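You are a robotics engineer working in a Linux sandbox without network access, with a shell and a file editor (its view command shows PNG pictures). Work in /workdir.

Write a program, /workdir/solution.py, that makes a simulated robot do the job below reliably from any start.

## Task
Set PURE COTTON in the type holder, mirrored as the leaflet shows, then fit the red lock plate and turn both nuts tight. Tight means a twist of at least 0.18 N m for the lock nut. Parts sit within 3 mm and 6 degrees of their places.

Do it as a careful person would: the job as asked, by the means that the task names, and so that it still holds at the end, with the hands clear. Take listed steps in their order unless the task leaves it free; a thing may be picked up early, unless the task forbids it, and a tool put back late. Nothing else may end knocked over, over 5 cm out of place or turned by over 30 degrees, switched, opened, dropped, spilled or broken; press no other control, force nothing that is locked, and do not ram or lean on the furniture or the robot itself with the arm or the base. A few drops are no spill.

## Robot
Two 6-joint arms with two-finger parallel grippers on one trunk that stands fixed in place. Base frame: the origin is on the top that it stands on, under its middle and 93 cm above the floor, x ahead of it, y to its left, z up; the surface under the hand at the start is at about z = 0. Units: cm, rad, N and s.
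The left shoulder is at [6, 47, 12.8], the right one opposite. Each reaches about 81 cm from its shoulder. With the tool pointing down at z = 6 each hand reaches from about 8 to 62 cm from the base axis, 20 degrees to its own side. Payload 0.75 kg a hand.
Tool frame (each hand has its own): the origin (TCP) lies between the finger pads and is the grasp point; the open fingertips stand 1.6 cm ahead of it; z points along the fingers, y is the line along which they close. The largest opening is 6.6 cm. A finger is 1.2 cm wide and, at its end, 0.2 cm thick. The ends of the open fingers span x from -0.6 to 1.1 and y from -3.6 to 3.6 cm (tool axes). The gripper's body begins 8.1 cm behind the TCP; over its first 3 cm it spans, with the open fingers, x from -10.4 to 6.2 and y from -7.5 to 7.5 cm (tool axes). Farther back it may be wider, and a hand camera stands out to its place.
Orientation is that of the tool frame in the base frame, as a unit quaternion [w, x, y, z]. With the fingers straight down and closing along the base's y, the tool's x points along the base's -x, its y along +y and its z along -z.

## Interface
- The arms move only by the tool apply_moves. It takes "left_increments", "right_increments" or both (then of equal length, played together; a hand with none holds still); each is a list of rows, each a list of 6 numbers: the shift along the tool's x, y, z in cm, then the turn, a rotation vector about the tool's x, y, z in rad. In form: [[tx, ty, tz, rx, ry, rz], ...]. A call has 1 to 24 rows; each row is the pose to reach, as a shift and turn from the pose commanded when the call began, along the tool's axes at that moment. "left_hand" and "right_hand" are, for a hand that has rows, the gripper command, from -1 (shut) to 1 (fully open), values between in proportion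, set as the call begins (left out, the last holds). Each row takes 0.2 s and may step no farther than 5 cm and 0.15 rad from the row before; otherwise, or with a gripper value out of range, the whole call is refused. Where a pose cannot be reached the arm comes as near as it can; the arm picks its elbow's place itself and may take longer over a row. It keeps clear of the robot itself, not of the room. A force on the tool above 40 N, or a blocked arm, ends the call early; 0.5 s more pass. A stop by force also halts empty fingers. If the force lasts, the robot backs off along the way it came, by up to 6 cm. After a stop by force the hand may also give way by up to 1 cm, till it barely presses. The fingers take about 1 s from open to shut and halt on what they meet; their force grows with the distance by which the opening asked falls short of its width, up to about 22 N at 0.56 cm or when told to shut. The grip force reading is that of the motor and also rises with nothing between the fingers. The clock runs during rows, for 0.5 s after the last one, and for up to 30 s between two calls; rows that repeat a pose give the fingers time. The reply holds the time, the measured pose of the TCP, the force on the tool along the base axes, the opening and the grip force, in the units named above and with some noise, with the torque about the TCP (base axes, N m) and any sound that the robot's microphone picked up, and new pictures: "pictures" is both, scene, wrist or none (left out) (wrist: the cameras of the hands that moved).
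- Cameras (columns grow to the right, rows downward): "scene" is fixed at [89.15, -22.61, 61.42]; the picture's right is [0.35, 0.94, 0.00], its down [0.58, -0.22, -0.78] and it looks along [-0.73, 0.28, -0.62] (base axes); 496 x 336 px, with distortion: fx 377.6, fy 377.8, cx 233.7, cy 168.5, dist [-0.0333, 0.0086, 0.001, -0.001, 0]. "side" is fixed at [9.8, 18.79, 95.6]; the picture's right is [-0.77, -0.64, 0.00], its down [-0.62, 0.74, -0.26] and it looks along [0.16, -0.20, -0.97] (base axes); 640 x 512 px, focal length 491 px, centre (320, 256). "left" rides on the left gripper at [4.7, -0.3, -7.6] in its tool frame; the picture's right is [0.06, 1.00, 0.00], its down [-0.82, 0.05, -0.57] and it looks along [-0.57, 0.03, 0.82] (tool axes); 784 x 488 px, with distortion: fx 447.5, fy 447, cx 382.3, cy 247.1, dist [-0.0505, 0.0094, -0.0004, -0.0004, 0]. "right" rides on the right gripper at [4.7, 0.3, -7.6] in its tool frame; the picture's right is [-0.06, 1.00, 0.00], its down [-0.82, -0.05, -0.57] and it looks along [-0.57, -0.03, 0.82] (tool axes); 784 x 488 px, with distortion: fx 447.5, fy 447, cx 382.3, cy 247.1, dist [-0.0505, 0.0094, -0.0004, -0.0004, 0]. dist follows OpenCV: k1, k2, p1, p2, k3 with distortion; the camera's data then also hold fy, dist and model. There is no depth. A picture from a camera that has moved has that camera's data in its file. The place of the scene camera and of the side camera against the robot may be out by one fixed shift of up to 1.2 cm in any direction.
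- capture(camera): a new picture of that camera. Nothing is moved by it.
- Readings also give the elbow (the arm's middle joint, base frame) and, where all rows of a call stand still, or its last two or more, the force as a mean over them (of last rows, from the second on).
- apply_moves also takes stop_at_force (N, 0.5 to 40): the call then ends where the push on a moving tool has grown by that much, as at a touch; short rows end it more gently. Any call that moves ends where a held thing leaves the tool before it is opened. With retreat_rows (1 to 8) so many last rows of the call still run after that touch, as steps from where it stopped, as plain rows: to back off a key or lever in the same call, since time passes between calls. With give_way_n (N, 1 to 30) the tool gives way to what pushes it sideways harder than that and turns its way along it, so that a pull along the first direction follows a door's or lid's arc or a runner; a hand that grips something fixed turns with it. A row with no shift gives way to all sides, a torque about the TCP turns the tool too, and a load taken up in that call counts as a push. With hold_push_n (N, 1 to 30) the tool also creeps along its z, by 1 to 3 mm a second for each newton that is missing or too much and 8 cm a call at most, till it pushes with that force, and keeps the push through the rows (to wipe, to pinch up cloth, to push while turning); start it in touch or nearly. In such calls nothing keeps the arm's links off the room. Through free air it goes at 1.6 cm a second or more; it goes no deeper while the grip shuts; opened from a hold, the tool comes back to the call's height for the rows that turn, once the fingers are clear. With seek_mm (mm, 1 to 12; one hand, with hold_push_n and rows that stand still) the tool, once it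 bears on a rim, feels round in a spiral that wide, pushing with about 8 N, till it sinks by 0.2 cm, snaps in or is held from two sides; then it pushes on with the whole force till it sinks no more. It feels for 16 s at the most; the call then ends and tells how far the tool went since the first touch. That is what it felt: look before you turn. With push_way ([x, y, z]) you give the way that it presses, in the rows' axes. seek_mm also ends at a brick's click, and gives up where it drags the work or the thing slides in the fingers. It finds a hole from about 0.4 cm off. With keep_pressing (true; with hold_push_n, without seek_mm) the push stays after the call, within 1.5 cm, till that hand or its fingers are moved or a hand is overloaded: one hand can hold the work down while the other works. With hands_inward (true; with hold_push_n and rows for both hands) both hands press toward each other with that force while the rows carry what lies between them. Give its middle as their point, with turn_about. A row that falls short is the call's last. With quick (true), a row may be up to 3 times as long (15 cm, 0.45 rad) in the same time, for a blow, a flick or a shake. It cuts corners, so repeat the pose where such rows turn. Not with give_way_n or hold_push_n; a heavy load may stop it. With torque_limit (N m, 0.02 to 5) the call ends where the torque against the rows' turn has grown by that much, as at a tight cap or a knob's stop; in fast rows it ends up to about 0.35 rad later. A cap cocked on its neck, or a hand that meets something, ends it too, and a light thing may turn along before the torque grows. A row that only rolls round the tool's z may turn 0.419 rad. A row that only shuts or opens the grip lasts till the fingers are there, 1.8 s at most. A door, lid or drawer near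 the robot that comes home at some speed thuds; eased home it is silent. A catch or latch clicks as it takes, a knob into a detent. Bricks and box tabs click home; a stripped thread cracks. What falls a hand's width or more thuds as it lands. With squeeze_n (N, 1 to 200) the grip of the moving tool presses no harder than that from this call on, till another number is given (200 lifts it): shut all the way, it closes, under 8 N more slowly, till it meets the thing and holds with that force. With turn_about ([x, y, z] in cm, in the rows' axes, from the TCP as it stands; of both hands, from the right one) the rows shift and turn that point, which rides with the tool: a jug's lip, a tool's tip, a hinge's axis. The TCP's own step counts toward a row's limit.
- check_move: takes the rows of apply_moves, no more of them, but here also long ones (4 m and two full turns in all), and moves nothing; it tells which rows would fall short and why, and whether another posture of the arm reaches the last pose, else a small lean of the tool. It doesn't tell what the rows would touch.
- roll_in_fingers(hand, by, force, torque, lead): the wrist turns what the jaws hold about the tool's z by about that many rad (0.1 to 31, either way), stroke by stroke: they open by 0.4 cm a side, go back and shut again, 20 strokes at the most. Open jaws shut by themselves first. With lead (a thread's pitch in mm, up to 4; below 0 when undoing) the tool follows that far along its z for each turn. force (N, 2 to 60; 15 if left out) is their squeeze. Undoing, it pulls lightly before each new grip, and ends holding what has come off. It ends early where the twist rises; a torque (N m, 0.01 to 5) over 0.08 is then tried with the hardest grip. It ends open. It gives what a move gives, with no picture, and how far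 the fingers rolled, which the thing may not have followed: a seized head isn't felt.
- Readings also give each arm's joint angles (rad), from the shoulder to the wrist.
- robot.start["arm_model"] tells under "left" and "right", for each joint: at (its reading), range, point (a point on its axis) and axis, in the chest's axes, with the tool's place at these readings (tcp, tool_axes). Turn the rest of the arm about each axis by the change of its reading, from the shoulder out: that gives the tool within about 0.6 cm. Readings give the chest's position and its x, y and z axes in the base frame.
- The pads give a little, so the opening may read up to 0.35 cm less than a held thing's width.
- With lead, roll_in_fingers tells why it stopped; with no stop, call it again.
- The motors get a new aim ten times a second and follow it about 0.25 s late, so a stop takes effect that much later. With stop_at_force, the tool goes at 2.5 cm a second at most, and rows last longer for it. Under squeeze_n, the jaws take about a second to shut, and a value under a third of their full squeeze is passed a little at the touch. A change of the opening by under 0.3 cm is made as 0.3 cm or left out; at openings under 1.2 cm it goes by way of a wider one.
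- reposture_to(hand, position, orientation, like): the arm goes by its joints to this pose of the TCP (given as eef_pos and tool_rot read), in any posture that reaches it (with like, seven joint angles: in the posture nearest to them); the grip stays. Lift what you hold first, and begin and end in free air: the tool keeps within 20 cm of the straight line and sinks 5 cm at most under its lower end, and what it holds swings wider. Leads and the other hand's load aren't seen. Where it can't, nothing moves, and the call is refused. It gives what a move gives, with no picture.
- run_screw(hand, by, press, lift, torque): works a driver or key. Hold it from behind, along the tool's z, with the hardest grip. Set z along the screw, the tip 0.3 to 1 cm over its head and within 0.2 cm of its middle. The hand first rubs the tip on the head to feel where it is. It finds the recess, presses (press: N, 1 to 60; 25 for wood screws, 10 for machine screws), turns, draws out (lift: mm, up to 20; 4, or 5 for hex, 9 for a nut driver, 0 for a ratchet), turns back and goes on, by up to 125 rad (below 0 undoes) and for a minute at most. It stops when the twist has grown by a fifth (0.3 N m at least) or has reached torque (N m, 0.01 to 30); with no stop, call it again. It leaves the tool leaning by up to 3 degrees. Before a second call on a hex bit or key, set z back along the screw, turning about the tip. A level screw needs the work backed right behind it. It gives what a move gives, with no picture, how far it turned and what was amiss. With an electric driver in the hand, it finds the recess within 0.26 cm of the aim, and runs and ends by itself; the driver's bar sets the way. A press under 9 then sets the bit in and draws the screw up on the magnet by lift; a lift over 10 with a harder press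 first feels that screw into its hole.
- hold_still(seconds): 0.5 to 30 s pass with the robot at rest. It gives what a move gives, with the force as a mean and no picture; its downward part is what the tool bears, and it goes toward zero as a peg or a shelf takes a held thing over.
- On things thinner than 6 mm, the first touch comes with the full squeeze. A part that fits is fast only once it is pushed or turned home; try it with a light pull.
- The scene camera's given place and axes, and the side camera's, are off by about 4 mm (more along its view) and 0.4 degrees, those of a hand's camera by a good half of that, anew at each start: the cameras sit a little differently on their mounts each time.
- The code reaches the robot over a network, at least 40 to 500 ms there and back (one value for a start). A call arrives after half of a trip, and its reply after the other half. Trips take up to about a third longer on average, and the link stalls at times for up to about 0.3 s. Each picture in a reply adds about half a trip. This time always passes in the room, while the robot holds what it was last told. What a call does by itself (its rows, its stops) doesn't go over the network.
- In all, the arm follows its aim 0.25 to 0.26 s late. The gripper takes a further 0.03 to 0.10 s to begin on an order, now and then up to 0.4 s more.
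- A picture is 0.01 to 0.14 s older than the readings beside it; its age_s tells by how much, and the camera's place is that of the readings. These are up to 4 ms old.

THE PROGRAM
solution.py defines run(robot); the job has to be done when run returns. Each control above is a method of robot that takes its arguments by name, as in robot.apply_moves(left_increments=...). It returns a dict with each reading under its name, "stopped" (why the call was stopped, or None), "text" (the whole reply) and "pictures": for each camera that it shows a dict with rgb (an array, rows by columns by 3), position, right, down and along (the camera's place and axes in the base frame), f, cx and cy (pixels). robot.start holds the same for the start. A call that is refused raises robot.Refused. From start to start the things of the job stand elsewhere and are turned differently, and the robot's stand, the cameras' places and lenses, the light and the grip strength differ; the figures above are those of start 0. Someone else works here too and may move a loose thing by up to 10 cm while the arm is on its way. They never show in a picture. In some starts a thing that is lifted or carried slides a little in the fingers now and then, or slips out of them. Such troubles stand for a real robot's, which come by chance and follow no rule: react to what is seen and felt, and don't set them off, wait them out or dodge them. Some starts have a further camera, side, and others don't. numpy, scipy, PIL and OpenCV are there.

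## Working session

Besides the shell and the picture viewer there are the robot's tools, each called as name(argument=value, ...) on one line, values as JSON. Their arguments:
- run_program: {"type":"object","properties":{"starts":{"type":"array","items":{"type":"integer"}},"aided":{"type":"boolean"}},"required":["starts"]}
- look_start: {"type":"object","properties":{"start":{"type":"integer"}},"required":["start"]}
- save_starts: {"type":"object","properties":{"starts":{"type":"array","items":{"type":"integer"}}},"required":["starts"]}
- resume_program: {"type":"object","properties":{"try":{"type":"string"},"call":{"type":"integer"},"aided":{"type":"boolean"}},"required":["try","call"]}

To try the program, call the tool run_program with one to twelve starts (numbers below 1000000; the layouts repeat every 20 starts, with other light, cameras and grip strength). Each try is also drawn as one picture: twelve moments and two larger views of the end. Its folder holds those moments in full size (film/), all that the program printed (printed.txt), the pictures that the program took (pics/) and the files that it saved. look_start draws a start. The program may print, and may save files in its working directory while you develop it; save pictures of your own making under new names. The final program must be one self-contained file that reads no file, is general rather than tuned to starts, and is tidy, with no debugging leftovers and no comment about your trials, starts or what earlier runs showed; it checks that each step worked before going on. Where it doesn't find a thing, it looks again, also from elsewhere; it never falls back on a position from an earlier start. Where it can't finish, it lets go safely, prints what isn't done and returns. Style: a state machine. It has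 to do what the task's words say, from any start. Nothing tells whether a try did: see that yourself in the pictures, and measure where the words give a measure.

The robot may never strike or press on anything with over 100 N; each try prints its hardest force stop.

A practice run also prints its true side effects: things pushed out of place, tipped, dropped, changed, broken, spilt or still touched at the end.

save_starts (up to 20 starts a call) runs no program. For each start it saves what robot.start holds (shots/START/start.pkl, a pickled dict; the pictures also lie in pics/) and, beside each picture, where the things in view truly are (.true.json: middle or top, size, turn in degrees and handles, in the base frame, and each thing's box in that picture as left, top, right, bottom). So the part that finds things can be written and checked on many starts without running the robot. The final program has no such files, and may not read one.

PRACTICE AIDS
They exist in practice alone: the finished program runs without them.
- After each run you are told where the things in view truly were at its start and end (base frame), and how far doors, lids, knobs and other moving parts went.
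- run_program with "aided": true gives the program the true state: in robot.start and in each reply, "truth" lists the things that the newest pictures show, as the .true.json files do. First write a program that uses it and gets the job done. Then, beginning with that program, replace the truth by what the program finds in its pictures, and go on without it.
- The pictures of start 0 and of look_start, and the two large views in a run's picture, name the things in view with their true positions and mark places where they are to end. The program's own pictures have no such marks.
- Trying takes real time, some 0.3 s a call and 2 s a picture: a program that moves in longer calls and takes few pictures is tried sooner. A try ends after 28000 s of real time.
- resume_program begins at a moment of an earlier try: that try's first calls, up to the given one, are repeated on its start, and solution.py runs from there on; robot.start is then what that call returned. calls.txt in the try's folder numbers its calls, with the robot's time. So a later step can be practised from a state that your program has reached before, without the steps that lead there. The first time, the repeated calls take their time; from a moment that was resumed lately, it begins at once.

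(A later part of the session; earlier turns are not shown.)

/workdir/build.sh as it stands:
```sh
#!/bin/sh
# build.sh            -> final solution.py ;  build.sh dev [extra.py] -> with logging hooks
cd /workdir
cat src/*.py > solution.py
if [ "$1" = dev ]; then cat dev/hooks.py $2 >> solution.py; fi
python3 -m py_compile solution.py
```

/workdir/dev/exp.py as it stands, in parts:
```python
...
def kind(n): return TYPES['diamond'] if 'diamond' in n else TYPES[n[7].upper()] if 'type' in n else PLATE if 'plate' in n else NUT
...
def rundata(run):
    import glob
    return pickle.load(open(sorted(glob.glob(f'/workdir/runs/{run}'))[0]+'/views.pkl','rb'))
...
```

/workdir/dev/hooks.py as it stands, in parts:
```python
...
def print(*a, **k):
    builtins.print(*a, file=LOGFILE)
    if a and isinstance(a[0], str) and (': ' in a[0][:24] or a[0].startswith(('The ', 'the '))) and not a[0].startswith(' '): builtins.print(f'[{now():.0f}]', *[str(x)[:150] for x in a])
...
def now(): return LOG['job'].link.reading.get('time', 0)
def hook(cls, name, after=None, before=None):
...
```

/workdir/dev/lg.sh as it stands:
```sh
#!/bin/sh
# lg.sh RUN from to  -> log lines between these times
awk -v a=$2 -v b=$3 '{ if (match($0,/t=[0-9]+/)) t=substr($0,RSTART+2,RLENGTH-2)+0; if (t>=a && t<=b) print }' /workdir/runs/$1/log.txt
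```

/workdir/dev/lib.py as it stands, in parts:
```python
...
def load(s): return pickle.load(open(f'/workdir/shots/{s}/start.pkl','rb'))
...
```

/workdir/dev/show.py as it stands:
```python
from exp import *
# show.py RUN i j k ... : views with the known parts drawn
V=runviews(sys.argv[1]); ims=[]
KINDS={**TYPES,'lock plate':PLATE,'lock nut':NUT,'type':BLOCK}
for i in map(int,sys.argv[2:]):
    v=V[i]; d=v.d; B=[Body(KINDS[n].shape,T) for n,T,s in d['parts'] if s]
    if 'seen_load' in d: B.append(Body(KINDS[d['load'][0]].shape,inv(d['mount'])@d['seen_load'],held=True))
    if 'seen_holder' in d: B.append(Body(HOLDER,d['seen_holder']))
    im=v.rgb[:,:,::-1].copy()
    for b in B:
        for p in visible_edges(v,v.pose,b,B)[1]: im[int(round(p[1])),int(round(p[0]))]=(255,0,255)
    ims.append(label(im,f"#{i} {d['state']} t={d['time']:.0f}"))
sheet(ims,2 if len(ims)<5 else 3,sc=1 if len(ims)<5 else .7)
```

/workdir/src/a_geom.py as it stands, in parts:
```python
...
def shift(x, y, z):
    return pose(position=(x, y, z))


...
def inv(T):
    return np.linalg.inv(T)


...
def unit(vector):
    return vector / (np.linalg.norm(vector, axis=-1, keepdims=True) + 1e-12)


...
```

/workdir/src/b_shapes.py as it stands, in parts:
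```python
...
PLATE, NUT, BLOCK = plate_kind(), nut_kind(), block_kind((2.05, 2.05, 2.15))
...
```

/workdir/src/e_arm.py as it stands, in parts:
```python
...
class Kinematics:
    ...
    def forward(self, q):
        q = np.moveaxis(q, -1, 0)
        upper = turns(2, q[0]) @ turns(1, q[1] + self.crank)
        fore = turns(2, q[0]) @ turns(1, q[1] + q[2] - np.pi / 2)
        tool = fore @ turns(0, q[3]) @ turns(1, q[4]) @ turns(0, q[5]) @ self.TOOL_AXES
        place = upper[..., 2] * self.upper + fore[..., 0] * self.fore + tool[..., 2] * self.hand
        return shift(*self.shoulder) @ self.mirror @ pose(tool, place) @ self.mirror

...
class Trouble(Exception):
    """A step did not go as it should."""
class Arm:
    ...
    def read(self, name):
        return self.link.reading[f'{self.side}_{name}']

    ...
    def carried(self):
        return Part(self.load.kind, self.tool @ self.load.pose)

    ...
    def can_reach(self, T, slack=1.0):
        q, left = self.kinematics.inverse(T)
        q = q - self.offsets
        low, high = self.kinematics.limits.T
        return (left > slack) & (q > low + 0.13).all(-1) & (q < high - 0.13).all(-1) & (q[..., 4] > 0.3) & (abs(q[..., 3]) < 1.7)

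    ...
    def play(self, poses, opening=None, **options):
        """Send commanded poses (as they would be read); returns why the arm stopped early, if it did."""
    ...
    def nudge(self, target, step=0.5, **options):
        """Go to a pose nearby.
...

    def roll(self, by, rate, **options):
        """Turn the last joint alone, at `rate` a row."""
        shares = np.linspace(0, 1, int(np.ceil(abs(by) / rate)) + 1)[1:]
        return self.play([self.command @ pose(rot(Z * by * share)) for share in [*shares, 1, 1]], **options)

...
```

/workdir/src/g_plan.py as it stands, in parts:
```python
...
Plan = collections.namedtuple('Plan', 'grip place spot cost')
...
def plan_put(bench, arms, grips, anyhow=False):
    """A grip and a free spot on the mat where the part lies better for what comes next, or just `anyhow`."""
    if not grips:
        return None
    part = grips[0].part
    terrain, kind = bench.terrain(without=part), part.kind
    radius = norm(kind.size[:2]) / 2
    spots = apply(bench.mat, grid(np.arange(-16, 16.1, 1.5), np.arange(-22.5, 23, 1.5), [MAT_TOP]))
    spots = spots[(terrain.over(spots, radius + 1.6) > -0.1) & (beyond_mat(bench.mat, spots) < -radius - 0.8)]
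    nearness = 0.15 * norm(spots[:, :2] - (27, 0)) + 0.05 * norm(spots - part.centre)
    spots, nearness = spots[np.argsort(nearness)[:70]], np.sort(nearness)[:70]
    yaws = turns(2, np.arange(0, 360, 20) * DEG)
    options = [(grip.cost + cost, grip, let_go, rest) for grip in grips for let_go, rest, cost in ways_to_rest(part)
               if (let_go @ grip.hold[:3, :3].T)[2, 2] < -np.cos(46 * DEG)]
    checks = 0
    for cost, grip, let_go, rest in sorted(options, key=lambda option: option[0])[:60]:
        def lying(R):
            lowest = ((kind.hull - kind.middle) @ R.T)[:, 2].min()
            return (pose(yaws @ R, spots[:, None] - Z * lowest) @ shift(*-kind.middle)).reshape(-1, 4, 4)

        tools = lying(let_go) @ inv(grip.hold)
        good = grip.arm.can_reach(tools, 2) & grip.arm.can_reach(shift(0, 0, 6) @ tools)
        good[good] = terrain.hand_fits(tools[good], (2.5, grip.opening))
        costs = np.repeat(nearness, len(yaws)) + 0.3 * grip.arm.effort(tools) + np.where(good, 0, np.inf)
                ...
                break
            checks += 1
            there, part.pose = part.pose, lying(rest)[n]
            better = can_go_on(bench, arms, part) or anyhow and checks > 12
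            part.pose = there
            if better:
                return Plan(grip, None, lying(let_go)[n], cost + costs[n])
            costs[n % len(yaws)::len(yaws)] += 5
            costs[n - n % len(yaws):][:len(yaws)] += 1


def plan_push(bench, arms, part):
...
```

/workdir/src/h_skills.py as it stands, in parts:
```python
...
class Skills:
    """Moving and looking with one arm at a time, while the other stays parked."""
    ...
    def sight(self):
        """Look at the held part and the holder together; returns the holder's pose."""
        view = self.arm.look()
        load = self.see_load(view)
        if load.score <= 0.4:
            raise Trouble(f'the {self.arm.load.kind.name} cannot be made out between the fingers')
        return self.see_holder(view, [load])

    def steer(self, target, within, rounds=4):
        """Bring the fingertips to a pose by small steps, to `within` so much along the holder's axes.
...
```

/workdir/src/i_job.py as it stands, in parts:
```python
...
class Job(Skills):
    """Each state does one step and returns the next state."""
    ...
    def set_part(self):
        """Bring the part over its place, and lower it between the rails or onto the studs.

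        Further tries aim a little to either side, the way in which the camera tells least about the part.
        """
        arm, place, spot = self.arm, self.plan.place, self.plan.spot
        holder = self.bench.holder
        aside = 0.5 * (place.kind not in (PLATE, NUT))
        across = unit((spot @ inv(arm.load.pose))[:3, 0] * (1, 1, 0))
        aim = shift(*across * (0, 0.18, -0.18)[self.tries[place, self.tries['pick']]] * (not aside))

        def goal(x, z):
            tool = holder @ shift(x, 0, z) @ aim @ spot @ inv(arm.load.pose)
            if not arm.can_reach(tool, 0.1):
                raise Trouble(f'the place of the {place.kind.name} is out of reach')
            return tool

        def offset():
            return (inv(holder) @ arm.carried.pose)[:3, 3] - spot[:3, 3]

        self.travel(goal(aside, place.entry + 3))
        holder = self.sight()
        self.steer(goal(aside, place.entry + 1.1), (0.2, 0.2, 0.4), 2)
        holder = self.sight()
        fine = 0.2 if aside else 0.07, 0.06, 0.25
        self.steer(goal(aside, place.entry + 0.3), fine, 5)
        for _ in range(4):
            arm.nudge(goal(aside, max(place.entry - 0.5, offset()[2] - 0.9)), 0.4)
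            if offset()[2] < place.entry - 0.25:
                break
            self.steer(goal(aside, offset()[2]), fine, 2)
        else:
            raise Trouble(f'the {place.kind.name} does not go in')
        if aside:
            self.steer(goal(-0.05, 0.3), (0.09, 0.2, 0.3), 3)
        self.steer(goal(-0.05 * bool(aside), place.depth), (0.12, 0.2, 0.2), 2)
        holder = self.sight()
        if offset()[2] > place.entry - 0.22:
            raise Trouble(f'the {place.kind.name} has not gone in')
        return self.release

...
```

```bash
cd /workdir; python3 - <<'E'
import re
def sub(f,a,b):
    s=open(f).read(); assert s.count(a)==1,(f,a,s.count(a)); open(f,'w').write(s.replace(a,b))
sub('src/e_arm.py','''    def roll(self, by, rate, **options):''','''    def feel(self):
        """Press down lightly and feel round in a small spiral, till the load sinks onto its stud."""
        self.play([self.command] * 3, hold_push_n=2, seek_mm=3, push_way=(-self.tool[2, :3]).tolist())
        self.command = self.kinematics.forward(self.angles)

    def roll(self, by, rate, **options):''')
sub('src/i_job.py','''        """Bring the part over its place, and lower it between the rails or onto the studs.

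        Further tries aim a little to either side, the way in which the camera tells least about the part.
        """
        arm, place, spot = self.arm, self.plan.place, self.plan.spot
        holder = self.bench.holder
        aside = 0.5 * (place.kind not in (PLATE, NUT))
        across = unit((spot @ inv(arm.load.pose))[:3, 0] * (1, 1, 0))
        aim = shift(*across * (0, 0.18, -0.18)[self.tries[place, self.tries['pick']]] * (not aside))

        def goal(x, z):
            tool = holder @ shift(x, 0, z) @ aim @ spot @ inv(arm.load.pose)
            if not arm.can_reach(tool, 0.1):
                raise Trouble(f'the place of the {place.kind.name} is out of reach')
            return tool

        def offset():
            return (inv(holder) @ arm.carried.pose)[:3, 3] - spot[:3, 3]
''','''        """Lower the part onto the studs, or between the rails a little aside and slide it up to the row."""
        arm, place, spot = self.arm, self.plan.place, self.plan.spot
        holder = self.bench.holder
        aside = 0.5 * (place.kind not in (PLATE, NUT))

        def goal(x, z):
            tool = holder @ shift(x, 0, z) @ spot @ inv(arm.load.pose)
            if not arm.can_reach(tool, 0.1):
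                raise Trouble(f'the place of the {place.kind.name} is out of reach')
            return tool

        def height():
            return (inv(holder) @ arm.carried.pose - spot)[2, 3]

        def entered():
            return height() < place.entry - 0.25
''')
sub('src/i_job.py','''        for _ in range(4):
            arm.nudge(goal(aside, max(place.entry - 0.5, offset()[2] - 0.9)), 0.4)
            if offset()[2] < place.entry - 0.25:
                break
            self.steer(goal(aside, offset()[2]), fine, 2)
        else:
            raise Trouble(f'the {place.kind.name} does not go in')
''','''        for _ in range(4 if aside else 2):
            arm.nudge(goal(aside, max(place.entry - 0.5, height() - 0.9)), 0.4)
            if entered():
                break
            self.steer(goal(aside, height()), fine, 2)
        if not entered() and not aside:
            arm.feel()
            holder = self.sight()
        if not entered():
            raise Trouble(f'the {place.kind.name} does not go in')
''')
sub('src/i_job.py','''        if offset()[2] > place.entry - 0.22:''','''        if height() > place.entry - 0.22:''')
sub('src/g_plan.py','''    for cost, grip, let_go, rest in sorted(options, key=lambda option: option[0])[:60]:''','''    for cost, grip, let_go, rest in sorted(options, key=lambda option: option[0])[:60 if len(spots) else 0]:''')
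sub('src/g_plan.py','''            costs[n - n % len(yaws):][:len(yaws)] += 1
''','''            costs[n - n % len(yaws):][:len(yaws)] += 1
    return Plan(grips[0], None, part.pose, 0) if anyhow else None
''')
sub('src/g_plan.py','''    """A grip and a free spot on the mat where the part lies better for what comes next, or just `anyhow`."""''','''    """A grip and a free spot on the mat where the part lies better for what comes next.

    With `anyhow` any spot will do, at worst the one that the part came from.
    """''')
E
cat > dev/misaim.py <<'E'
_lp = list_places
def list_places():
    P = _lp()[-3:]; P[0].after = []; return P
_sight = Skills.sight
RNG = np.random.default_rng()
def _s(self):
    H = _sight(self); k = self.tries['pick']; self.tries['sight', k] += 1
    if self.tries['sight', k] == 2:
        a = RNG.uniform(0, 7); o = RNG.uniform(0.15, 0.28) * np.array([np.cos(a), np.sin(a), 0]); print('      MISAIM', o)
        return H @ shift(*o)
    return H
Skills.sight = _s
def _reach(self):
    self.nut.tight = True; return self.choose
Job.reach_nut = _reach
hook(Arm, 'feel', lambda r, a: print('      FELT', now(), a.link.reading['stopped']))
E
./build.sh dev dev/misaim.py; dev/lg.sh 028_start142 510 530 | cut -c1-140
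```

```text
         nudge miss [-0.01 -0.01 -0.55]  F [-11.  -5.   1.] t=512
set_part t=512 cpu=27 left
   look #70 left t=515
      load 0.87 n58 vs plan [ 0.07  0.02 -0.2  -0.25  1.86  0.  ] gap 2.36
      holder 0.82 off [ 0.02 -0.02  0.04  0.26  0.09  0.21] at [21.67  0.62] 98.0 true [21.8, 0.4] 98.0
         nudge miss [-0.02  0.02 -0.03]  F [-3.  1.  1.] t=518
        steer [-0.02  0.02 -0.03]
   look #71 left t=518
      load 0.88 n58 vs plan [ 0.05  0.01 -0.16 -0.31  2.18  0.  ] gap 2.36
      holder 0.89 off [-0.02 -0.06  0.08  0.15  0.06  0.2 ] at [21.73  0.61] 98.2 true [21.8, 0.4] 98.0
         nudge miss [-0.06  0.01  0.04]  F [ 2.  0. -3.] t=520
        steer [-0.06  0.01  0.04]
         nudge miss [-0.15  0.21  0.45]  F [5. 1. 1.] t=522
         nudge miss [-0.09  0.14  0.03] trim F [3. 1. 3.] t=524
         nudge miss [-0.04  0.08  0.  ] trim F [-5.  1.  4.] t=525
        steer [-0.04  0.08  0.03]
         nudge miss [-0.01 -0.03  0.18]  F [-6.  2.  6.] t=527
        steer [-0.01 -0.03  0.18]
   look #72 left t=527
      load 0.86 n58 vs plan [ 0.06  0.01 -0.19 -0.47  2.53  0.  ] gap 2.36
      holder 0.46 off [ 0.02  0.29 -0.13  0.27 -0.17 -1.22] at [21.44  0.58] 96.9 true [21.5, 0.4] 98.0
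set_part: the holder is not where it was
recover t=527 cpu=28 left
```

run_program(starts=[144,145,146,147,148,149], aided=true)

```text
start 144: the program ran to its end; ended at 434 s after 195 calls; force stops 0; side effects: none; picture: runs/030_start144/film.png
truly, at the start (base frame, cm): type holder middle [34.0, 0.6, 2.7], turned -90.0 degrees; diamond type middle [42.1, 13.5, 2.3], turned 96.0 degrees; letter e type middle [23.6, -25.5, 1.1], turned 0.0 degrees; letter r type middle [36.3, 17.5, 2.3], turned -102.0 degrees; letter u type middle [22.0, -14.4, 2.3], turned -19.0 degrees; letter p type middle [49.9, -16.6, 2.3], turned -38.0 degrees; diamond type middle [45.2, -13.2, 2.3], turned -139.0 degrees; letter n type middle [44.5, -18.7, 2.3], turned -13.0 degrees; letter o type middle [45.6, 21.5, 2.3], turned 110.0 degrees; letter t type middle [43.7, 4.4, 2.3], turned 45.0 degrees; letter t type middle [50.7, 15.8, 2.3], turned 161.0 degrees; letter o type middle [24.4, -8.2, 2.3], turned 164.0 degrees; letter c type middle [34.5, -12.8, 2.3], turned -118.0 degrees; lock plate middle [20.2, 22.2, 1.3], turned -6.0 degrees; lock nut middle [26.3, -4.2, 1.8], turned -96.0 degrees; lock nut middle [24.2, 7.0, 1.8], turned -100.0 degrees
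truly, at the end (base frame, cm): type holder middle [33.9, 1.0, 2.7], turned -91.0 degrees; diamond type middle [42.1, 13.5, 2.3], turned 96.0 degrees; letter e type middle [23.6, -25.5, 1.1], turned 0.0 degrees; letter r type middle [36.3, 17.5, 2.3], turned -102.0 degrees; letter u type middle [22.0, -14.4, 2.3], turned -19.0 degrees; letter p type middle [49.9, -16.6, 2.3], turned -38.0 degrees; diamond type middle [45.2, -13.2, 2.3], turned -139.0 degrees; letter n type middle [44.5, -18.7, 2.3], turned -13.0 degrees; letter o type middle [45.6, 21.5, 2.3], turned 110.0 degrees; letter t type middle [43.7, 4.4, 2.3], turned 45.0 degrees; letter t type middle [50.7, 15.8, 2.3], turned 161.0 degrees; letter o type middle [24.4, -8.2, 2.3], turned 164.0 degrees; letter c type middle [34.5, -12.8, 2.3], turned -118.0 degrees; lock plate middle [33.8, -5.2, 2.6], turned -91.0 degrees; lock nut middle [31.0, -6.2, 4.2], turned -161.0 degrees; lock nut middle [36.6, -6.2, 4.2], turned -163.0 degrees
[130] pick: the part was not gripped
[434] The type is set, the plate is fitted and both nuts are tight.

start 145: the program ran to its end; ended at 304 s after 131 calls; force stops 0; side effects: none; picture: runs/030_start145/film.png
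truly, at the start (base frame, cm): type holder middle [29.0, -4.4, 2.7], turned -90.0 degrees; diamond type middle [42.3, 17.7, 2.3], turned -155.0 degrees; letter e type middle [48.5, -11.3, 2.3], turned 129.0 degrees; letter r type middle [31.7, 9.6, 2.3], turned -21.0 degrees; letter u type middle [25.8, -21.8, 2.3], turned -22.0 degrees; letter p type middle [47.7, 10.0, 2.3], turned 25.0 degrees; diamond type middle [38.3, -13.4, 2.3], turned 162.0 degrees; letter n type middle [16.5, -24.9, 2.3], turned -161.0 degrees; letter o type middle [13.9, 5.6, 1.0], turned 149.0 degrees; letter t type middle [18.1, -15.6, 2.3], turned -175.0 degrees; letter t type middle [18.4, 0.0, 2.3], turned -38.0 degrees; letter o type middle [22.8, 13.7, 2.3], turned -78.0 degrees; letter c type middle [41.1, 11.4, 2.3], turned 107.0 degrees; lock plate middle [40.1, 1.4, 1.6], turned -95.0 degrees; lock nut middle [32.4, 14.1, 1.8], turned 43.0 degrees; lock nut middle [47.3, -2.7, 1.8], turned 178.0 degrees
truly, at the end (base frame, cm): type holder middle [28.9, -4.8, 2.7], turned -90.0 degrees; diamond type middle [42.3, 17.7, 2.3], turned -155.0 degrees; letter e type middle [48.5, -11.3, 2.3], turned 129.0 degrees; letter r type middle [31.7, 9.6, 2.3], turned -21.0 degrees; letter u type middle [25.8, -21.8, 2.3], turned -22.0 degrees; letter p type middle [47.7, 10.0, 2.3], turned 25.0 degrees; diamond type middle [38.3, -13.4, 2.3], turned 162.0 degrees; letter n type middle [16.5, -24.9, 2.3], turned -161.0 degrees; letter o type middle [13.9, 5.6, 1.0], turned 149.0 degrees; letter t type middle [18.1, -15.6, 2.3], turned -175.0 degrees; letter t type middle [18.4, 0.0, 2.3], turned -38.0 degrees; letter o type middle [22.8, 13.7, 2.3], turned -78.0 degrees; letter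 c type middle [41.1, 11.4, 2.3], turned 107.0 degrees; lock plate middle [28.8, -10.9, 2.6], turned -90.0 degrees; lock nut middle [26.1, -12.0, 4.2], turned 16.0 degrees; lock nut middle [31.7, -12.0, 4.2], turned 123.0 degrees
[304] The type is set, the plate is fitted and both nuts are tight.

start 146: the program ran to its end; ended at 394 s after 198 calls; force stops 0; side effects: none; picture: runs/030_start146/film.png
truly, at the start (base frame, cm): type holder middle [39.1, -6.1, 2.7], turned -96.0 degrees; diamond type middle [23.8, -0.7, 2.3], turned 30.0 degrees; letter e type middle [52.3, -16.7, 2.3], turned -24.0 degrees; letter r type middle [29.0, 19.2, 2.3], turned 39.0 degrees; letter u type middle [23.1, -21.8, 2.3], turned -14.0 degrees; letter p type middle [55.9, -5.9, 0.9], turned 72.0 degrees; diamond type middle [47.7, -11.4, 2.3], turned 97.0 degrees; letter n type middle [18.3, -17.0, 1.1], turned -70.0 degrees; letter o type middle [42.3, 9.9, 2.3], turned -62.0 degrees; letter t type middle [30.6, -10.9, 2.3], turned -31.0 degrees; letter t type middle [33.4, 14.3, 2.3], turned 66.0 degrees; letter o type middle [49.1, -6.2, 2.3], turned 123.0 degrees; letter c type middle [26.1, 5.8, 2.3], turned 113.0 degrees; lock plate middle [50.9, 10.3, 1.6], turned 177.0 degrees; lock nut middle [43.9, 20.6, 1.8], turned 98.0 degrees; lock nut middle [48.6, 19.3, 1.8], turned -154.0 degrees
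truly, at the end (base frame, cm): type holder middle [39.1, -6.2, 2.7], turned -96.0 degrees; diamond type middle [23.8, -0.7, 2.3], turned 30.0 degrees; letter e type middle [52.3, -16.7, 2.3], turned -24.0 degrees; letter r type middle [29.0, 19.2, 2.3], turned 39.0 degrees; letter u type middle [23.1, -21.8, 2.3], turned -14.0 degrees; letter p type middle [55.9, -5.9, 0.9], turned 72.0 degrees; diamond type middle [47.7, -11.4, 2.3], turned 97.0 degrees; letter n type middle [18.3, -17.0, 1.1], turned -70.0 degrees; letter o type middle [42.3, 9.9, 2.3], turned -62.0 degrees; letter t type middle [30.6, -10.9, 2.3], turned -31.0 degrees; letter t type middle [33.4, 14.3, 2.3], turned 66.0 degrees; letter o type middle [49.1, -6.2, 2.3], turned 123.0 degrees; letter c type middle [26.1, 5.8, 2.3], turned 113.0 degrees; lock plate middle [38.5, -12.3, 2.6], turned -95.0 degrees; lock nut middle [35.6, -13.1, 4.2], turned -18.0 degrees; lock nut middle [41.2, -13.6, 4.2], turned -170.0 degrees
[296] set_part: the lock nut does not go in
[394] The type is set, the plate is fitted and both nuts are tight.

start 147: the program ran to its end; ended at 260 s after 120 calls; force stops 0; side effects: none; picture: runs/030_start147/film.png
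truly, at the start (base frame, cm): type holder middle [29.0, -4.4, 2.7], turned -90.0 degrees; diamond type middle [18.1, 0.7, 2.3], turned 166.0 degrees; letter e type middle [30.3, -30.0, 0.8], turned -83.0 degrees; letter r type middle [13.6, 17.1, 0.9], turned 83.0 degrees; letter u type middle [41.0, -19.4, 2.3], turned 55.0 degrees; letter p type middle [19.9, 16.3, 2.3], turned 117.0 degrees; diamond type middle [35.0, -16.7, 2.3], turned 113.0 degrees; letter n type middle [20.6, -15.7, 2.3], turned -108.0 degrees; letter o type middle [40.2, -13.9, 2.3], turned 57.0 degrees; letter t type middle [39.9, -27.3, 2.3], turned 23.0 degrees; letter t type middle [47.9, 12.3, 2.3], turned 34.0 degrees; letter o type middle [18.8, 11.2, 2.3], turned 68.0 degrees; letter c type middle [39.3, 15.1, 2.3], turned -36.0 degrees; lock plate middle [27.8, 12.2, 1.6], turned -175.0 degrees; lock nut middle [37.6, -7.8, 1.8], turned -172.0 degrees; lock nut middle [47.2, -3.4, 1.8], turned -30.0 degrees
truly, at the end (base frame, cm): type holder middle [29.0, -4.4, 2.7], turned -90.0 degrees; diamond type middle [18.1, 0.7, 2.3], turned 166.0 degrees; letter e type middle [30.3, -30.0, 0.8], turned -83.0 degrees; letter r type middle [13.6, 17.1, 0.9], turned 83.0 degrees; letter u type middle [41.0, -19.4, 2.3], turned 55.0 degrees; letter p type middle [19.9, 16.3, 2.3], turned 117.0 degrees; diamond type middle [35.0, -16.7, 2.3], turned 113.0 degrees; letter n type middle [20.6, -15.7, 2.3], turned -108.0 degrees; letter o type middle [40.2, -13.9, 2.3], turned 57.0 degrees; letter t type middle [39.9, -27.3, 2.3], turned 23.0 degrees; letter t type middle [47.9, 12.3, 2.3], turned 34.0 degrees; letter o type middle [18.8, 11.2, 2.3], turned 68.0 degrees; letter c type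 middle [39.3, 15.1, 2.3], turned -36.0 degrees; lock plate middle [28.9, -10.5, 2.6], turned -90.0 degrees; lock nut middle [31.8, -11.6, 4.2], turned -144.0 degrees; lock nut middle [26.2, -11.6, 4.2], turned -89.0 degrees
[260] The type is set, the plate is fitted and both nuts are tight.

start 148: the program ran to its end; ended at 390 s after 212 calls; force stops 0; side effects: none; picture: runs/030_start148/film.png
truly, at the start (base frame, cm): type holder middle [29.0, -4.4, 2.7], turned -90.0 degrees; diamond type middle [36.9, -14.7, 2.3], turned -7.0 degrees; letter e type middle [48.2, -12.2, 2.3], turned 42.0 degrees; letter r type middle [18.3, -1.3, 2.3], turned -72.0 degrees; letter u type middle [13.2, -11.8, 1.1], turned 77.0 degrees; letter p type middle [47.1, -6.4, 2.3], turned 63.0 degrees; diamond type middle [13.3, -23.6, 1.1], turned -119.0 degrees; letter n type middle [21.9, -21.6, 2.3], turned 129.0 degrees; letter o type middle [24.7, 11.2, 2.3], turned 47.0 degrees; letter t type middle [43.1, -20.3, 2.3], turned 56.0 degrees; letter t type middle [40.5, 17.1, 2.3], turned -101.0 degrees; letter o type middle [28.8, -30.1, 1.1], turned 148.0 degrees; letter c type middle [13.4, -4.8, 0.9], turned -177.0 degrees; lock plate middle [43.0, 2.1, 1.6], turned -54.0 degrees; lock nut middle [20.3, -11.8, 1.8], turned 159.0 degrees; lock nut middle [30.7, -23.3, 1.8], turned 95.0 degrees
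truly, at the end (base frame, cm): type holder middle [28.8, -4.5, 2.7], turned -91.0 degrees; diamond type middle [36.9, -14.7, 2.3], turned -7.0 degrees; letter e type middle [48.2, -12.2, 2.3], turned 42.0 degrees; letter r type middle [18.3, -1.3, 2.3], turned -72.0 degrees; letter u type middle [13.2, -11.8, 1.1], turned 77.0 degrees; letter p type middle [47.1, -6.4, 2.3], turned 63.0 degrees; diamond type middle [13.3, -23.6, 1.1], turned -119.0 degrees; letter n type middle [21.9, -21.6, 2.3], turned 129.0 degrees; letter o type middle [24.7, 11.2, 2.3], turned 47.0 degrees; letter t type middle [43.1, -20.3, 2.3], turned 56.0 degrees; letter t type middle [40.5, 17.1, 2.3], turned -101.0 degrees; letter o type middle [28.8, -30.1, 1.1], turned 148.0 degrees; letter c type middle [13.4, -4.8, 0.9], turned -177.0 degrees; lock plate middle [28.7, -10.6, 2.6], turned -92.0 degrees; lock nut middle [25.9, -11.6, 4.2], turned 154.0 degrees; lock nut middle [31.4, -11.8, 4.2], turned 123.0 degrees
[171] pick: the lock nut slipped out of the right hand
[278] pick: the lock nut slipped out of the right hand
[390] The type is set, the plate is fitted and both nuts are tight.

start 149: the program ran to its end; ended at 241 s after 133 calls; force stops 0; side effects: none; picture: runs/030_start149/film.png
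truly, at the start (base frame, cm): type holder middle [34.0, 0.6, 2.7], turned -90.0 degrees; diamond type middle [37.0, 19.2, 2.3], turned 178.0 degrees; letter e type middle [26.5, 1.7, 2.3], turned 134.0 degrees; letter r type middle [55.6, 12.1, 0.9], turned -103.0 degrees; letter u type middle [28.1, -15.7, 2.3], turned 75.0 degrees; letter p type middle [18.8, -9.3, 1.1], turned -90.0 degrees; diamond type middle [47.0, -21.3, 2.3], turned 7.0 degrees; letter n type middle [23.8, -6.0, 2.3], turned 65.0 degrees; letter o type middle [22.3, 1.1, 2.3], turned 172.0 degrees; letter t type middle [38.8, -21.8, 2.3], turned 72.0 degrees; letter t type middle [53.6, -0.3, 2.3], turned 15.0 degrees; letter o type middle [33.7, -21.8, 2.3], turned 10.0 degrees; letter c type middle [22.7, 20.4, 2.3], turned 116.0 degrees; lock plate middle [45.9, 3.0, 1.6], turned -107.0 degrees; lock nut middle [31.7, 14.3, 1.8], turned 8.0 degrees; lock nut middle [35.4, -16.1, 1.8], turned -97.0 degrees
truly, at the end (base frame, cm): type holder middle [33.9, 0.3, 2.7], turned -91.0 degrees; diamond type middle [37.0, 19.2, 2.3], turned 178.0 degrees; letter e type middle [26.5, 1.7, 2.3], turned 134.0 degrees; letter r type middle [55.6, 12.1, 0.9], turned -103.0 degrees; letter u type middle [28.1, -15.7, 2.3], turned 75.0 degrees; letter p type middle [18.8, -9.3, 1.1], turned -90.0 degrees; diamond type middle [47.0, -21.3, 2.3], turned 7.0 degrees; letter n type middle [23.8, -6.0, 2.3], turned 65.0 degrees; letter o type middle [22.3, 1.1, 2.3], turned 172.0 degrees; letter t type middle [38.8, -21.8, 2.3], turned 72.0 degrees; letter t type middle [53.6, -0.3, 2.3], turned 15.0 degrees; letter o type middle [33.7, -21.8, 2.3], turned 10.0 degrees; letter c type middle [22.7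, 20.4, 2.3], turned 116.0 degrees; lock plate middle [33.7, -5.7, 2.6], turned -91.0 degrees; lock nut middle [31.0, -6.8, 4.2], turned -83.0 degrees; lock nut middle [36.6, -6.9, 4.2], turned -67.0 degrees
[241] The type is set, the plate is fitted and both nuts are tight.
```

```bash
cd /workdir/runs; for d in 030*; do echo == $d; grep -E "MISAIM|FELT|reply|^set_part|^release|^[a-z_]*: " $d/log.txt | cut -c1-130; done; cd ..; dev/lg.sh 030_start144 108 135 | cut -c1-140
```

```text
== 030_start144
pick: the part was not gripped
set_part t=286 cpu=51 left
      MISAIM [0.19 0.13 0.  ]
      reply: ['the left tool went since the first touch: [-0.2, 0.34, -2.1]', 'stopped in row 3 (left hand): it sank and bears aga
      FELT 313.3 stopped in row 3 (left hand): it sank and bears again, or is held from two sides; the commanded pose is now the m
release t=316 cpu=52 left
set_part t=336 cpu=53 left
      MISAIM [-0.2  -0.07  0.  ]
      reply: ['the left tool went since the first touch: [-0.22, 0.13, -0.6]', 'stopped in row 3 (left hand): it sank and bears ag
      FELT 357.4 stopped in row 3 (left hand): it sank and bears again, or is held from two sides; the commanded pose is now the m
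release t=357 cpu=54 left
set_part t=378 cpu=55 left
      MISAIM [-0.21  0.16  0.  ]
      reply: ['the left tool went since the first touch: [-0.14, 0.04, -0.66]', 'stopped in row 3 (left hand): it sank and bears a
      FELT 413.5 stopped in row 3 (left hand): it sank and bears again, or is held from two sides; the commanded pose is now the m
release t=414 cpu=56 left
== 030_start145
set_part t=137 cpu=10 right
      MISAIM [-0.06 -0.25  0.  ]
      reply: ['the right tool went since the first touch: [0.18, -0.47, -2.04]', 'stopped in row 3 (right hand): it sank and bears
      FELT 168.3 stopped in row 3 (right hand): it sank and bears again, or is held from two sides; the commanded pose is now the 
release t=173 cpu=11 right
set_part t=195 cpu=12 right
      MISAIM [0.1  0.26 0.  ]
      reply: ['the right tool went since the first touch: [-0.19, 0.04, -0.57]', 'stopped in row 3 (right hand): it sank and bears
      FELT 236.3 stopped in row 3 (right hand): it sank and bears again, or is held from two sides; the commanded pose is now the 
release t=236 cpu=13 right
set_part t=264 cpu=14 left
      MISAIM [-0.04 -0.23  0.  ]
      reply: ['the left tool went since the first touch: [0.28, 0.13, -0.63]', 'stopped in row 3 (left hand): it sank and bears ag
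      FELT 289.1 stopped in row 3 (left hand): it sank and bears again, or is held from two sides; the commanded pose is now the m
release t=289 cpu=15 left
== 030_start146
set_part t=168 cpu=15 right
      MISAIM [-0.21 -0.04  0.  ]
      reply: ['the right tool went since the first touch: [-0.02, -0.58, -2.13]', 'stopped in row 3 (right hand): it sank and bear
      FELT 198.0 stopped in row 3 (right hand): it sank and bears again, or is held from two sides; the commanded pose is now the 
release t=202 cpu=16 right
set_part t=267 cpu=19 right
      MISAIM [-0.15  0.08  0.  ]
      reply: ['the right tool went since the first touch: [0.26, -0.75, 0.0]']
      FELT 295.6 None
set_part: the lock nut does not go in
set_part t=299 cpu=20 right
release t=308 cpu=21 right
set_part t=369 cpu=24 right
      MISAIM [-0.21 -0.06  0.  ]
release t=381 cpu=25 right
== 030_start147
set_part t=135 cpu=10 right
      MISAIM [0.05 0.2  0.  ]
      reply: ['the right tool went since the first touch: [-0.16, 0.03, -0.67]', 'stopped in row 3 (right hand): it sank and bears
      FELT 158.5 stopped in row 3 (right hand): it sank and bears again, or is held from two sides; the commanded pose is now the 
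release t=163 cpu=11 right
set_part t=186 cpu=12 right
      MISAIM [ 0.25 -0.    0.  ]
      reply: ['the right tool went since the first touch: [0.03, 0.19, -0.6]', 'stopped in row 3 (right hand): it sank and bears a
      FELT 212.8 stopped in row 3 (right hand): it sank and bears again, or is held from two sides; the commanded pose is now the 
release t=213 cpu=13 right
set_part t=236 cpu=14 right
      MISAIM [ 0.09 -0.13  0.  ]
release t=248 cpu=15 right
== 030_start148
set_part t=118 cpu=10 right
      MISAIM [ 0.25 -0.08  0.  ]
      reply: ['the right tool went since the first touch: [0.07, 0.39, -2.11]', 'stopped in row 3 (right hand): it sank and bears 
      FELT 149.7 stopped in row 3 (right hand): it sank and bears again, or is held from two sides; the commanded pose is now the 
release t=153 cpu=11 right
      reply: ['stopped in row 6 (right hand): the held thing left the tool; the commanded pose is now the measured one']
pick: the lock nut slipped out of the right hand
set_part t=242 cpu=18 left
      MISAIM [-0.17 -0.06  0.  ]
release t=252 cpu=19 left
      reply: ['stopped in row 6 (right hand): the held thing left the tool; the commanded pose is now the measured one']
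pick: the lock nut slipped out of the right hand
set_part t=351 cpu=26 right
      MISAIM [-0.19 -0.13  0.  ]
      reply: ['the right tool went since the first touch: [0.1, -0.43, -0.57]', 'stopped in row 3 (right hand): it sank and bears 
      FELT 380.1 stopped in row 3 (right hand): it sank and bears again, or is held from two sides; the commanded pose is now the 
release t=380 cpu=27 right
== 030_start149
set_part t=104 cpu=10 left
      MISAIM [ 0.09 -0.14  0.  ]
      reply: ['the left tool went since the first touch: [0.21, 0.04, -2.14]', 'stopped in row 3 (left hand): it sank and bears ag
      FELT 131.0 stopped in row 3 (left hand): it sank and bears again, or is held from two sides; the commanded pose is now the m
release t=134 cpu=11 left
set_part t=153 cpu=12 left
      MISAIM [0.26 0.01 0.  ]
      reply: ['the left tool went since the first touch: [0.11, 0.14, -0.6]', 'stopped in row 3 (left hand): it sank and bears aga
      FELT 175.7 stopped in row 3 (left hand): it sank and bears again, or is held from two sides; the commanded pose is now the m
release t=178 cpu=13 left
set_part t=204 cpu=14 right
      MISAIM [-0.14 -0.23  0.  ]
      reply: ['the right tool went since the first touch: [-0.01, -0.66, -0.6]', 'stopped in row 3 (right hand): it sank and bears
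      FELT 228.8 stopped in row 3 (right hand): it sank and bears again, or is held from two sides; the commanded pose is now the 
release t=230 cpu=15 right
   look #25 left t=108
      identify 0.94 lock plate@[20.46 21.74  1.45]y-7t19
approach t=108 cpu=16 left
   left lock plate@[20.46 21.74  1.45]y-7t19 -> aside [27.25 16.25  1.12] tilt 0 tooltilt 19 open 6.6 cost 5.3
   look #26 left t=121
      searched 0.97 n105 moved [ 0.02  0.03 -0.09  0.48  0.53 -0.12]
      confirm lock plate@[20.52 21.77  1.38]y-7t18
go_down t=121 cpu=16 left
         nudge miss [-0.08 -0.03  0.03]  F [-3. -2. -2.] t=124
         nudge miss [0.03 0.12 0.05]  F [1. 1. 1.] t=126
        steer [0.03 0.12 0.05]
         nudge miss [-0.05  0.03 -0.03]  F [ 1. -1.  1.] t=128
        steer [-0.05  0.03 -0.03]
pick t=128 cpu=16 left
         shut gap 0.0 gf 23.8
pick: the part was not gripped
recover t=130 cpu=16 left
         nudge miss [-0.03 -0.09 -0.21]  F [ 1.  0. -2.] t=135
inspect t=135 cpu=16 left
   ?lock plate@[20.52 21.77  1.38]y-7t18
```

```bash
cd /workdir; dev/lg.sh 030_start144 135 290 | grep -v "nudge\|steer\|^      [A-Za-z]*@" | cut -c1-140; cd dev; python3 - <<'E'
from exp import *
D=rundata('030_start144')
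for i,d in enumerate(D):
    t=[t for t in d['truth'] or [] if 'plate' in t['name']]
    if t and i>20: print(i,round(d['time']),t[0]['centre'],t[0]['yaw'],t[0]['tilt'])
E
python3 show.py 030_start144 26 27 28
```

```text
inspect t=135 cpu=16 left
   ?lock plate@[20.52 21.77  1.38]y-7t18
   look #27 left t=139
   look #28 left t=143
      identify 0.46 lock plate@[17.23 29.37  0.46]y-8t0
   look #29 left t=155
      identify 0.49 lock plate@[17.17 28.73  0.66]y-8t3
   look #30 left t=166
   look #31 left t=171
      identify 0.66 lock plate@[17.2  29.27  0.46]y-9t2
begin_survey t=171 cpu=38 left
survey t=171 cpu=38 left
   look #32 left t=186
   look #33 left t=189
   look #34 left t=192
   look #35 left t=195
   look #36 left t=199
   look #37 left t=203
   look #38 left t=207
   look #39 left t=210
   look #40 left t=214
survey t=221 cpu=40 right
   look #41 right t=225
   look #42 right t=236
   look #43 right t=239
   look #44 right t=242
   mat [37.5  -0.25] -1.0 parts 17
      ?type@[ 46.73 -28.95   1.07]y0t0
      ?lock plate@[17.57 29.82  0.45]y0t0
      lock nut@[26.09 -4.7   1.79]y0t0
      ?type@[ 27.6  -28.58   1.07]y0t0
      ?type@[ 23.18 -25.75   1.07]y0t0
      lock nut@[24.08  6.51  1.77]y-0t0
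inspect t=242 cpu=43 right
   ?lock plate@[17.57 29.82  0.45]y0t0
   look #45 left t=255
   look #46 left t=262
      identify 0.88 lock plate@[17.19 29.39  0.49]y-8t1
approach t=262 cpu=51 left
   left lock plate@[17.19 29.39  0.49]y-8t0 -> place tooltilt 20 open 6.6 cost 6.9
   look #47 left t=275
      searched 0.97 n118 moved [ 0.1  -0.04  0.01  0.01  0.07  0.09]
      confirm lock plate@[17.29 29.34  0.5 ]y-8t0
go_down t=275 cpu=51 left
pick t=282 cpu=51 left
         shut gap 4.83 gf 30.1
set_part t=286 cpu=51 left
   look #48 left t=290
      load 0.89 n110 vs plan [ 0.01 -0.03 -0.01 -0.   -0.19 -0.15] gap 4.83
      holder 0.87 off [-0.03  0.02  0.09 -0.21  0.05  0.01] at [33.87  0.02] -90.8 true [34.0, 0.6] -90.0
21 92 [20.2, 22.2, 1.3] -6.0 19
22 97 [20.2, 22.2, 1.3] -6.0 19
23 100 [20.2, 22.2, 1.3] -6.0 19
24 104 [20.2, 22.2, 1.3] -6.0 19
25 108 [20.2, 22.2, 1.3] -6.0 19
26 121 [20.2, 22.2, 1.3] -6.0 19
27 139 [16.9, 29.8, 0.5] -7.0 0
28 143 [16.9, 29.8, 0.5] -7.0 0
29 155 [16.9, 29.8, 0.5] -7.0 0
30 166 [16.9, 29.8, 0.5] -7.0 0
31 171 [16.9, 29.8, 0.5] -7.0 0
32 186 [16.9, 29.8, 0.5] -7.0 0
33 189 [16.9, 29.8, 0.5] -7.0 0
34 192 [16.9, 29.8, 0.5] -7.0 0
35 195 [16.9, 29.8, 0.5] -7.0 0
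36 199 [16.9, 29.8, 0.5] -7.0 0
37 203 [16.9, 29.8, 0.5] -7.0 0
38 207 [16.9, 29.8, 0.5] -7.0 0
39 210 [16.9, 29.8, 0.5] -7.0 0
40 214 [16.9, 29.8, 0.5] -7.0 0
41 225 [16.9, 29.8, 0.5] -7.0 0
42 236 [16.9, 29.8, 0.5] -7.0 0
43 239 [16.9, 29.8, 0.5] -7.0 0
44 242 [16.9, 29.8, 0.5] -7.0 0
45 255 [16.9, 29.8, 0.5] -7.0 0
46 262 [16.9, 29.8, 0.5] -7.0 0
47 275 [16.9, 29.8, 0.5] -7.0 0
48 290 [34.2, -5.5, 7.6] -90.0 0
49 294 [34.0, -5.5, 5.9] -90.0 0
50 313 [33.9, -5.5, 2.6] -90.0 1
51 316 [33.9, -5.4, 3.5] -90.0 0
52 321 [33.9, -5.5, 2.6] -91.0 0
53 325 [33.9, -5.5, 2.6] -91.0 0
54 339 [33.9, -5.5, 2.6] -91.0 0
55 342 [33.9, -5.5, 2.6] -91.0 0
56 357 [33.8, -5.3, 2.6] -91.0 0
57 357 [33.8, -5.3, 2.6] -91.0 0
58 364 [33.8, -5.3, 2.6] -91.0 0
59 368 [33.8, -5.3, 2.6] -91.0 0
60 382 [33.8, -5.3, 2.6] -91.0 0
61 385 [33.8, -5.3, 2.6] -91.0 0
62 414 [33.8, -5.2, 2.6] -91.0 0
63 414 [33.8, -5.2, 2.6] -91.0 0
64 420 [33.8, -5.2, 2.6] -91.0 0
65 428 [33.8, -5.2, 2.6] -91.0 0
```

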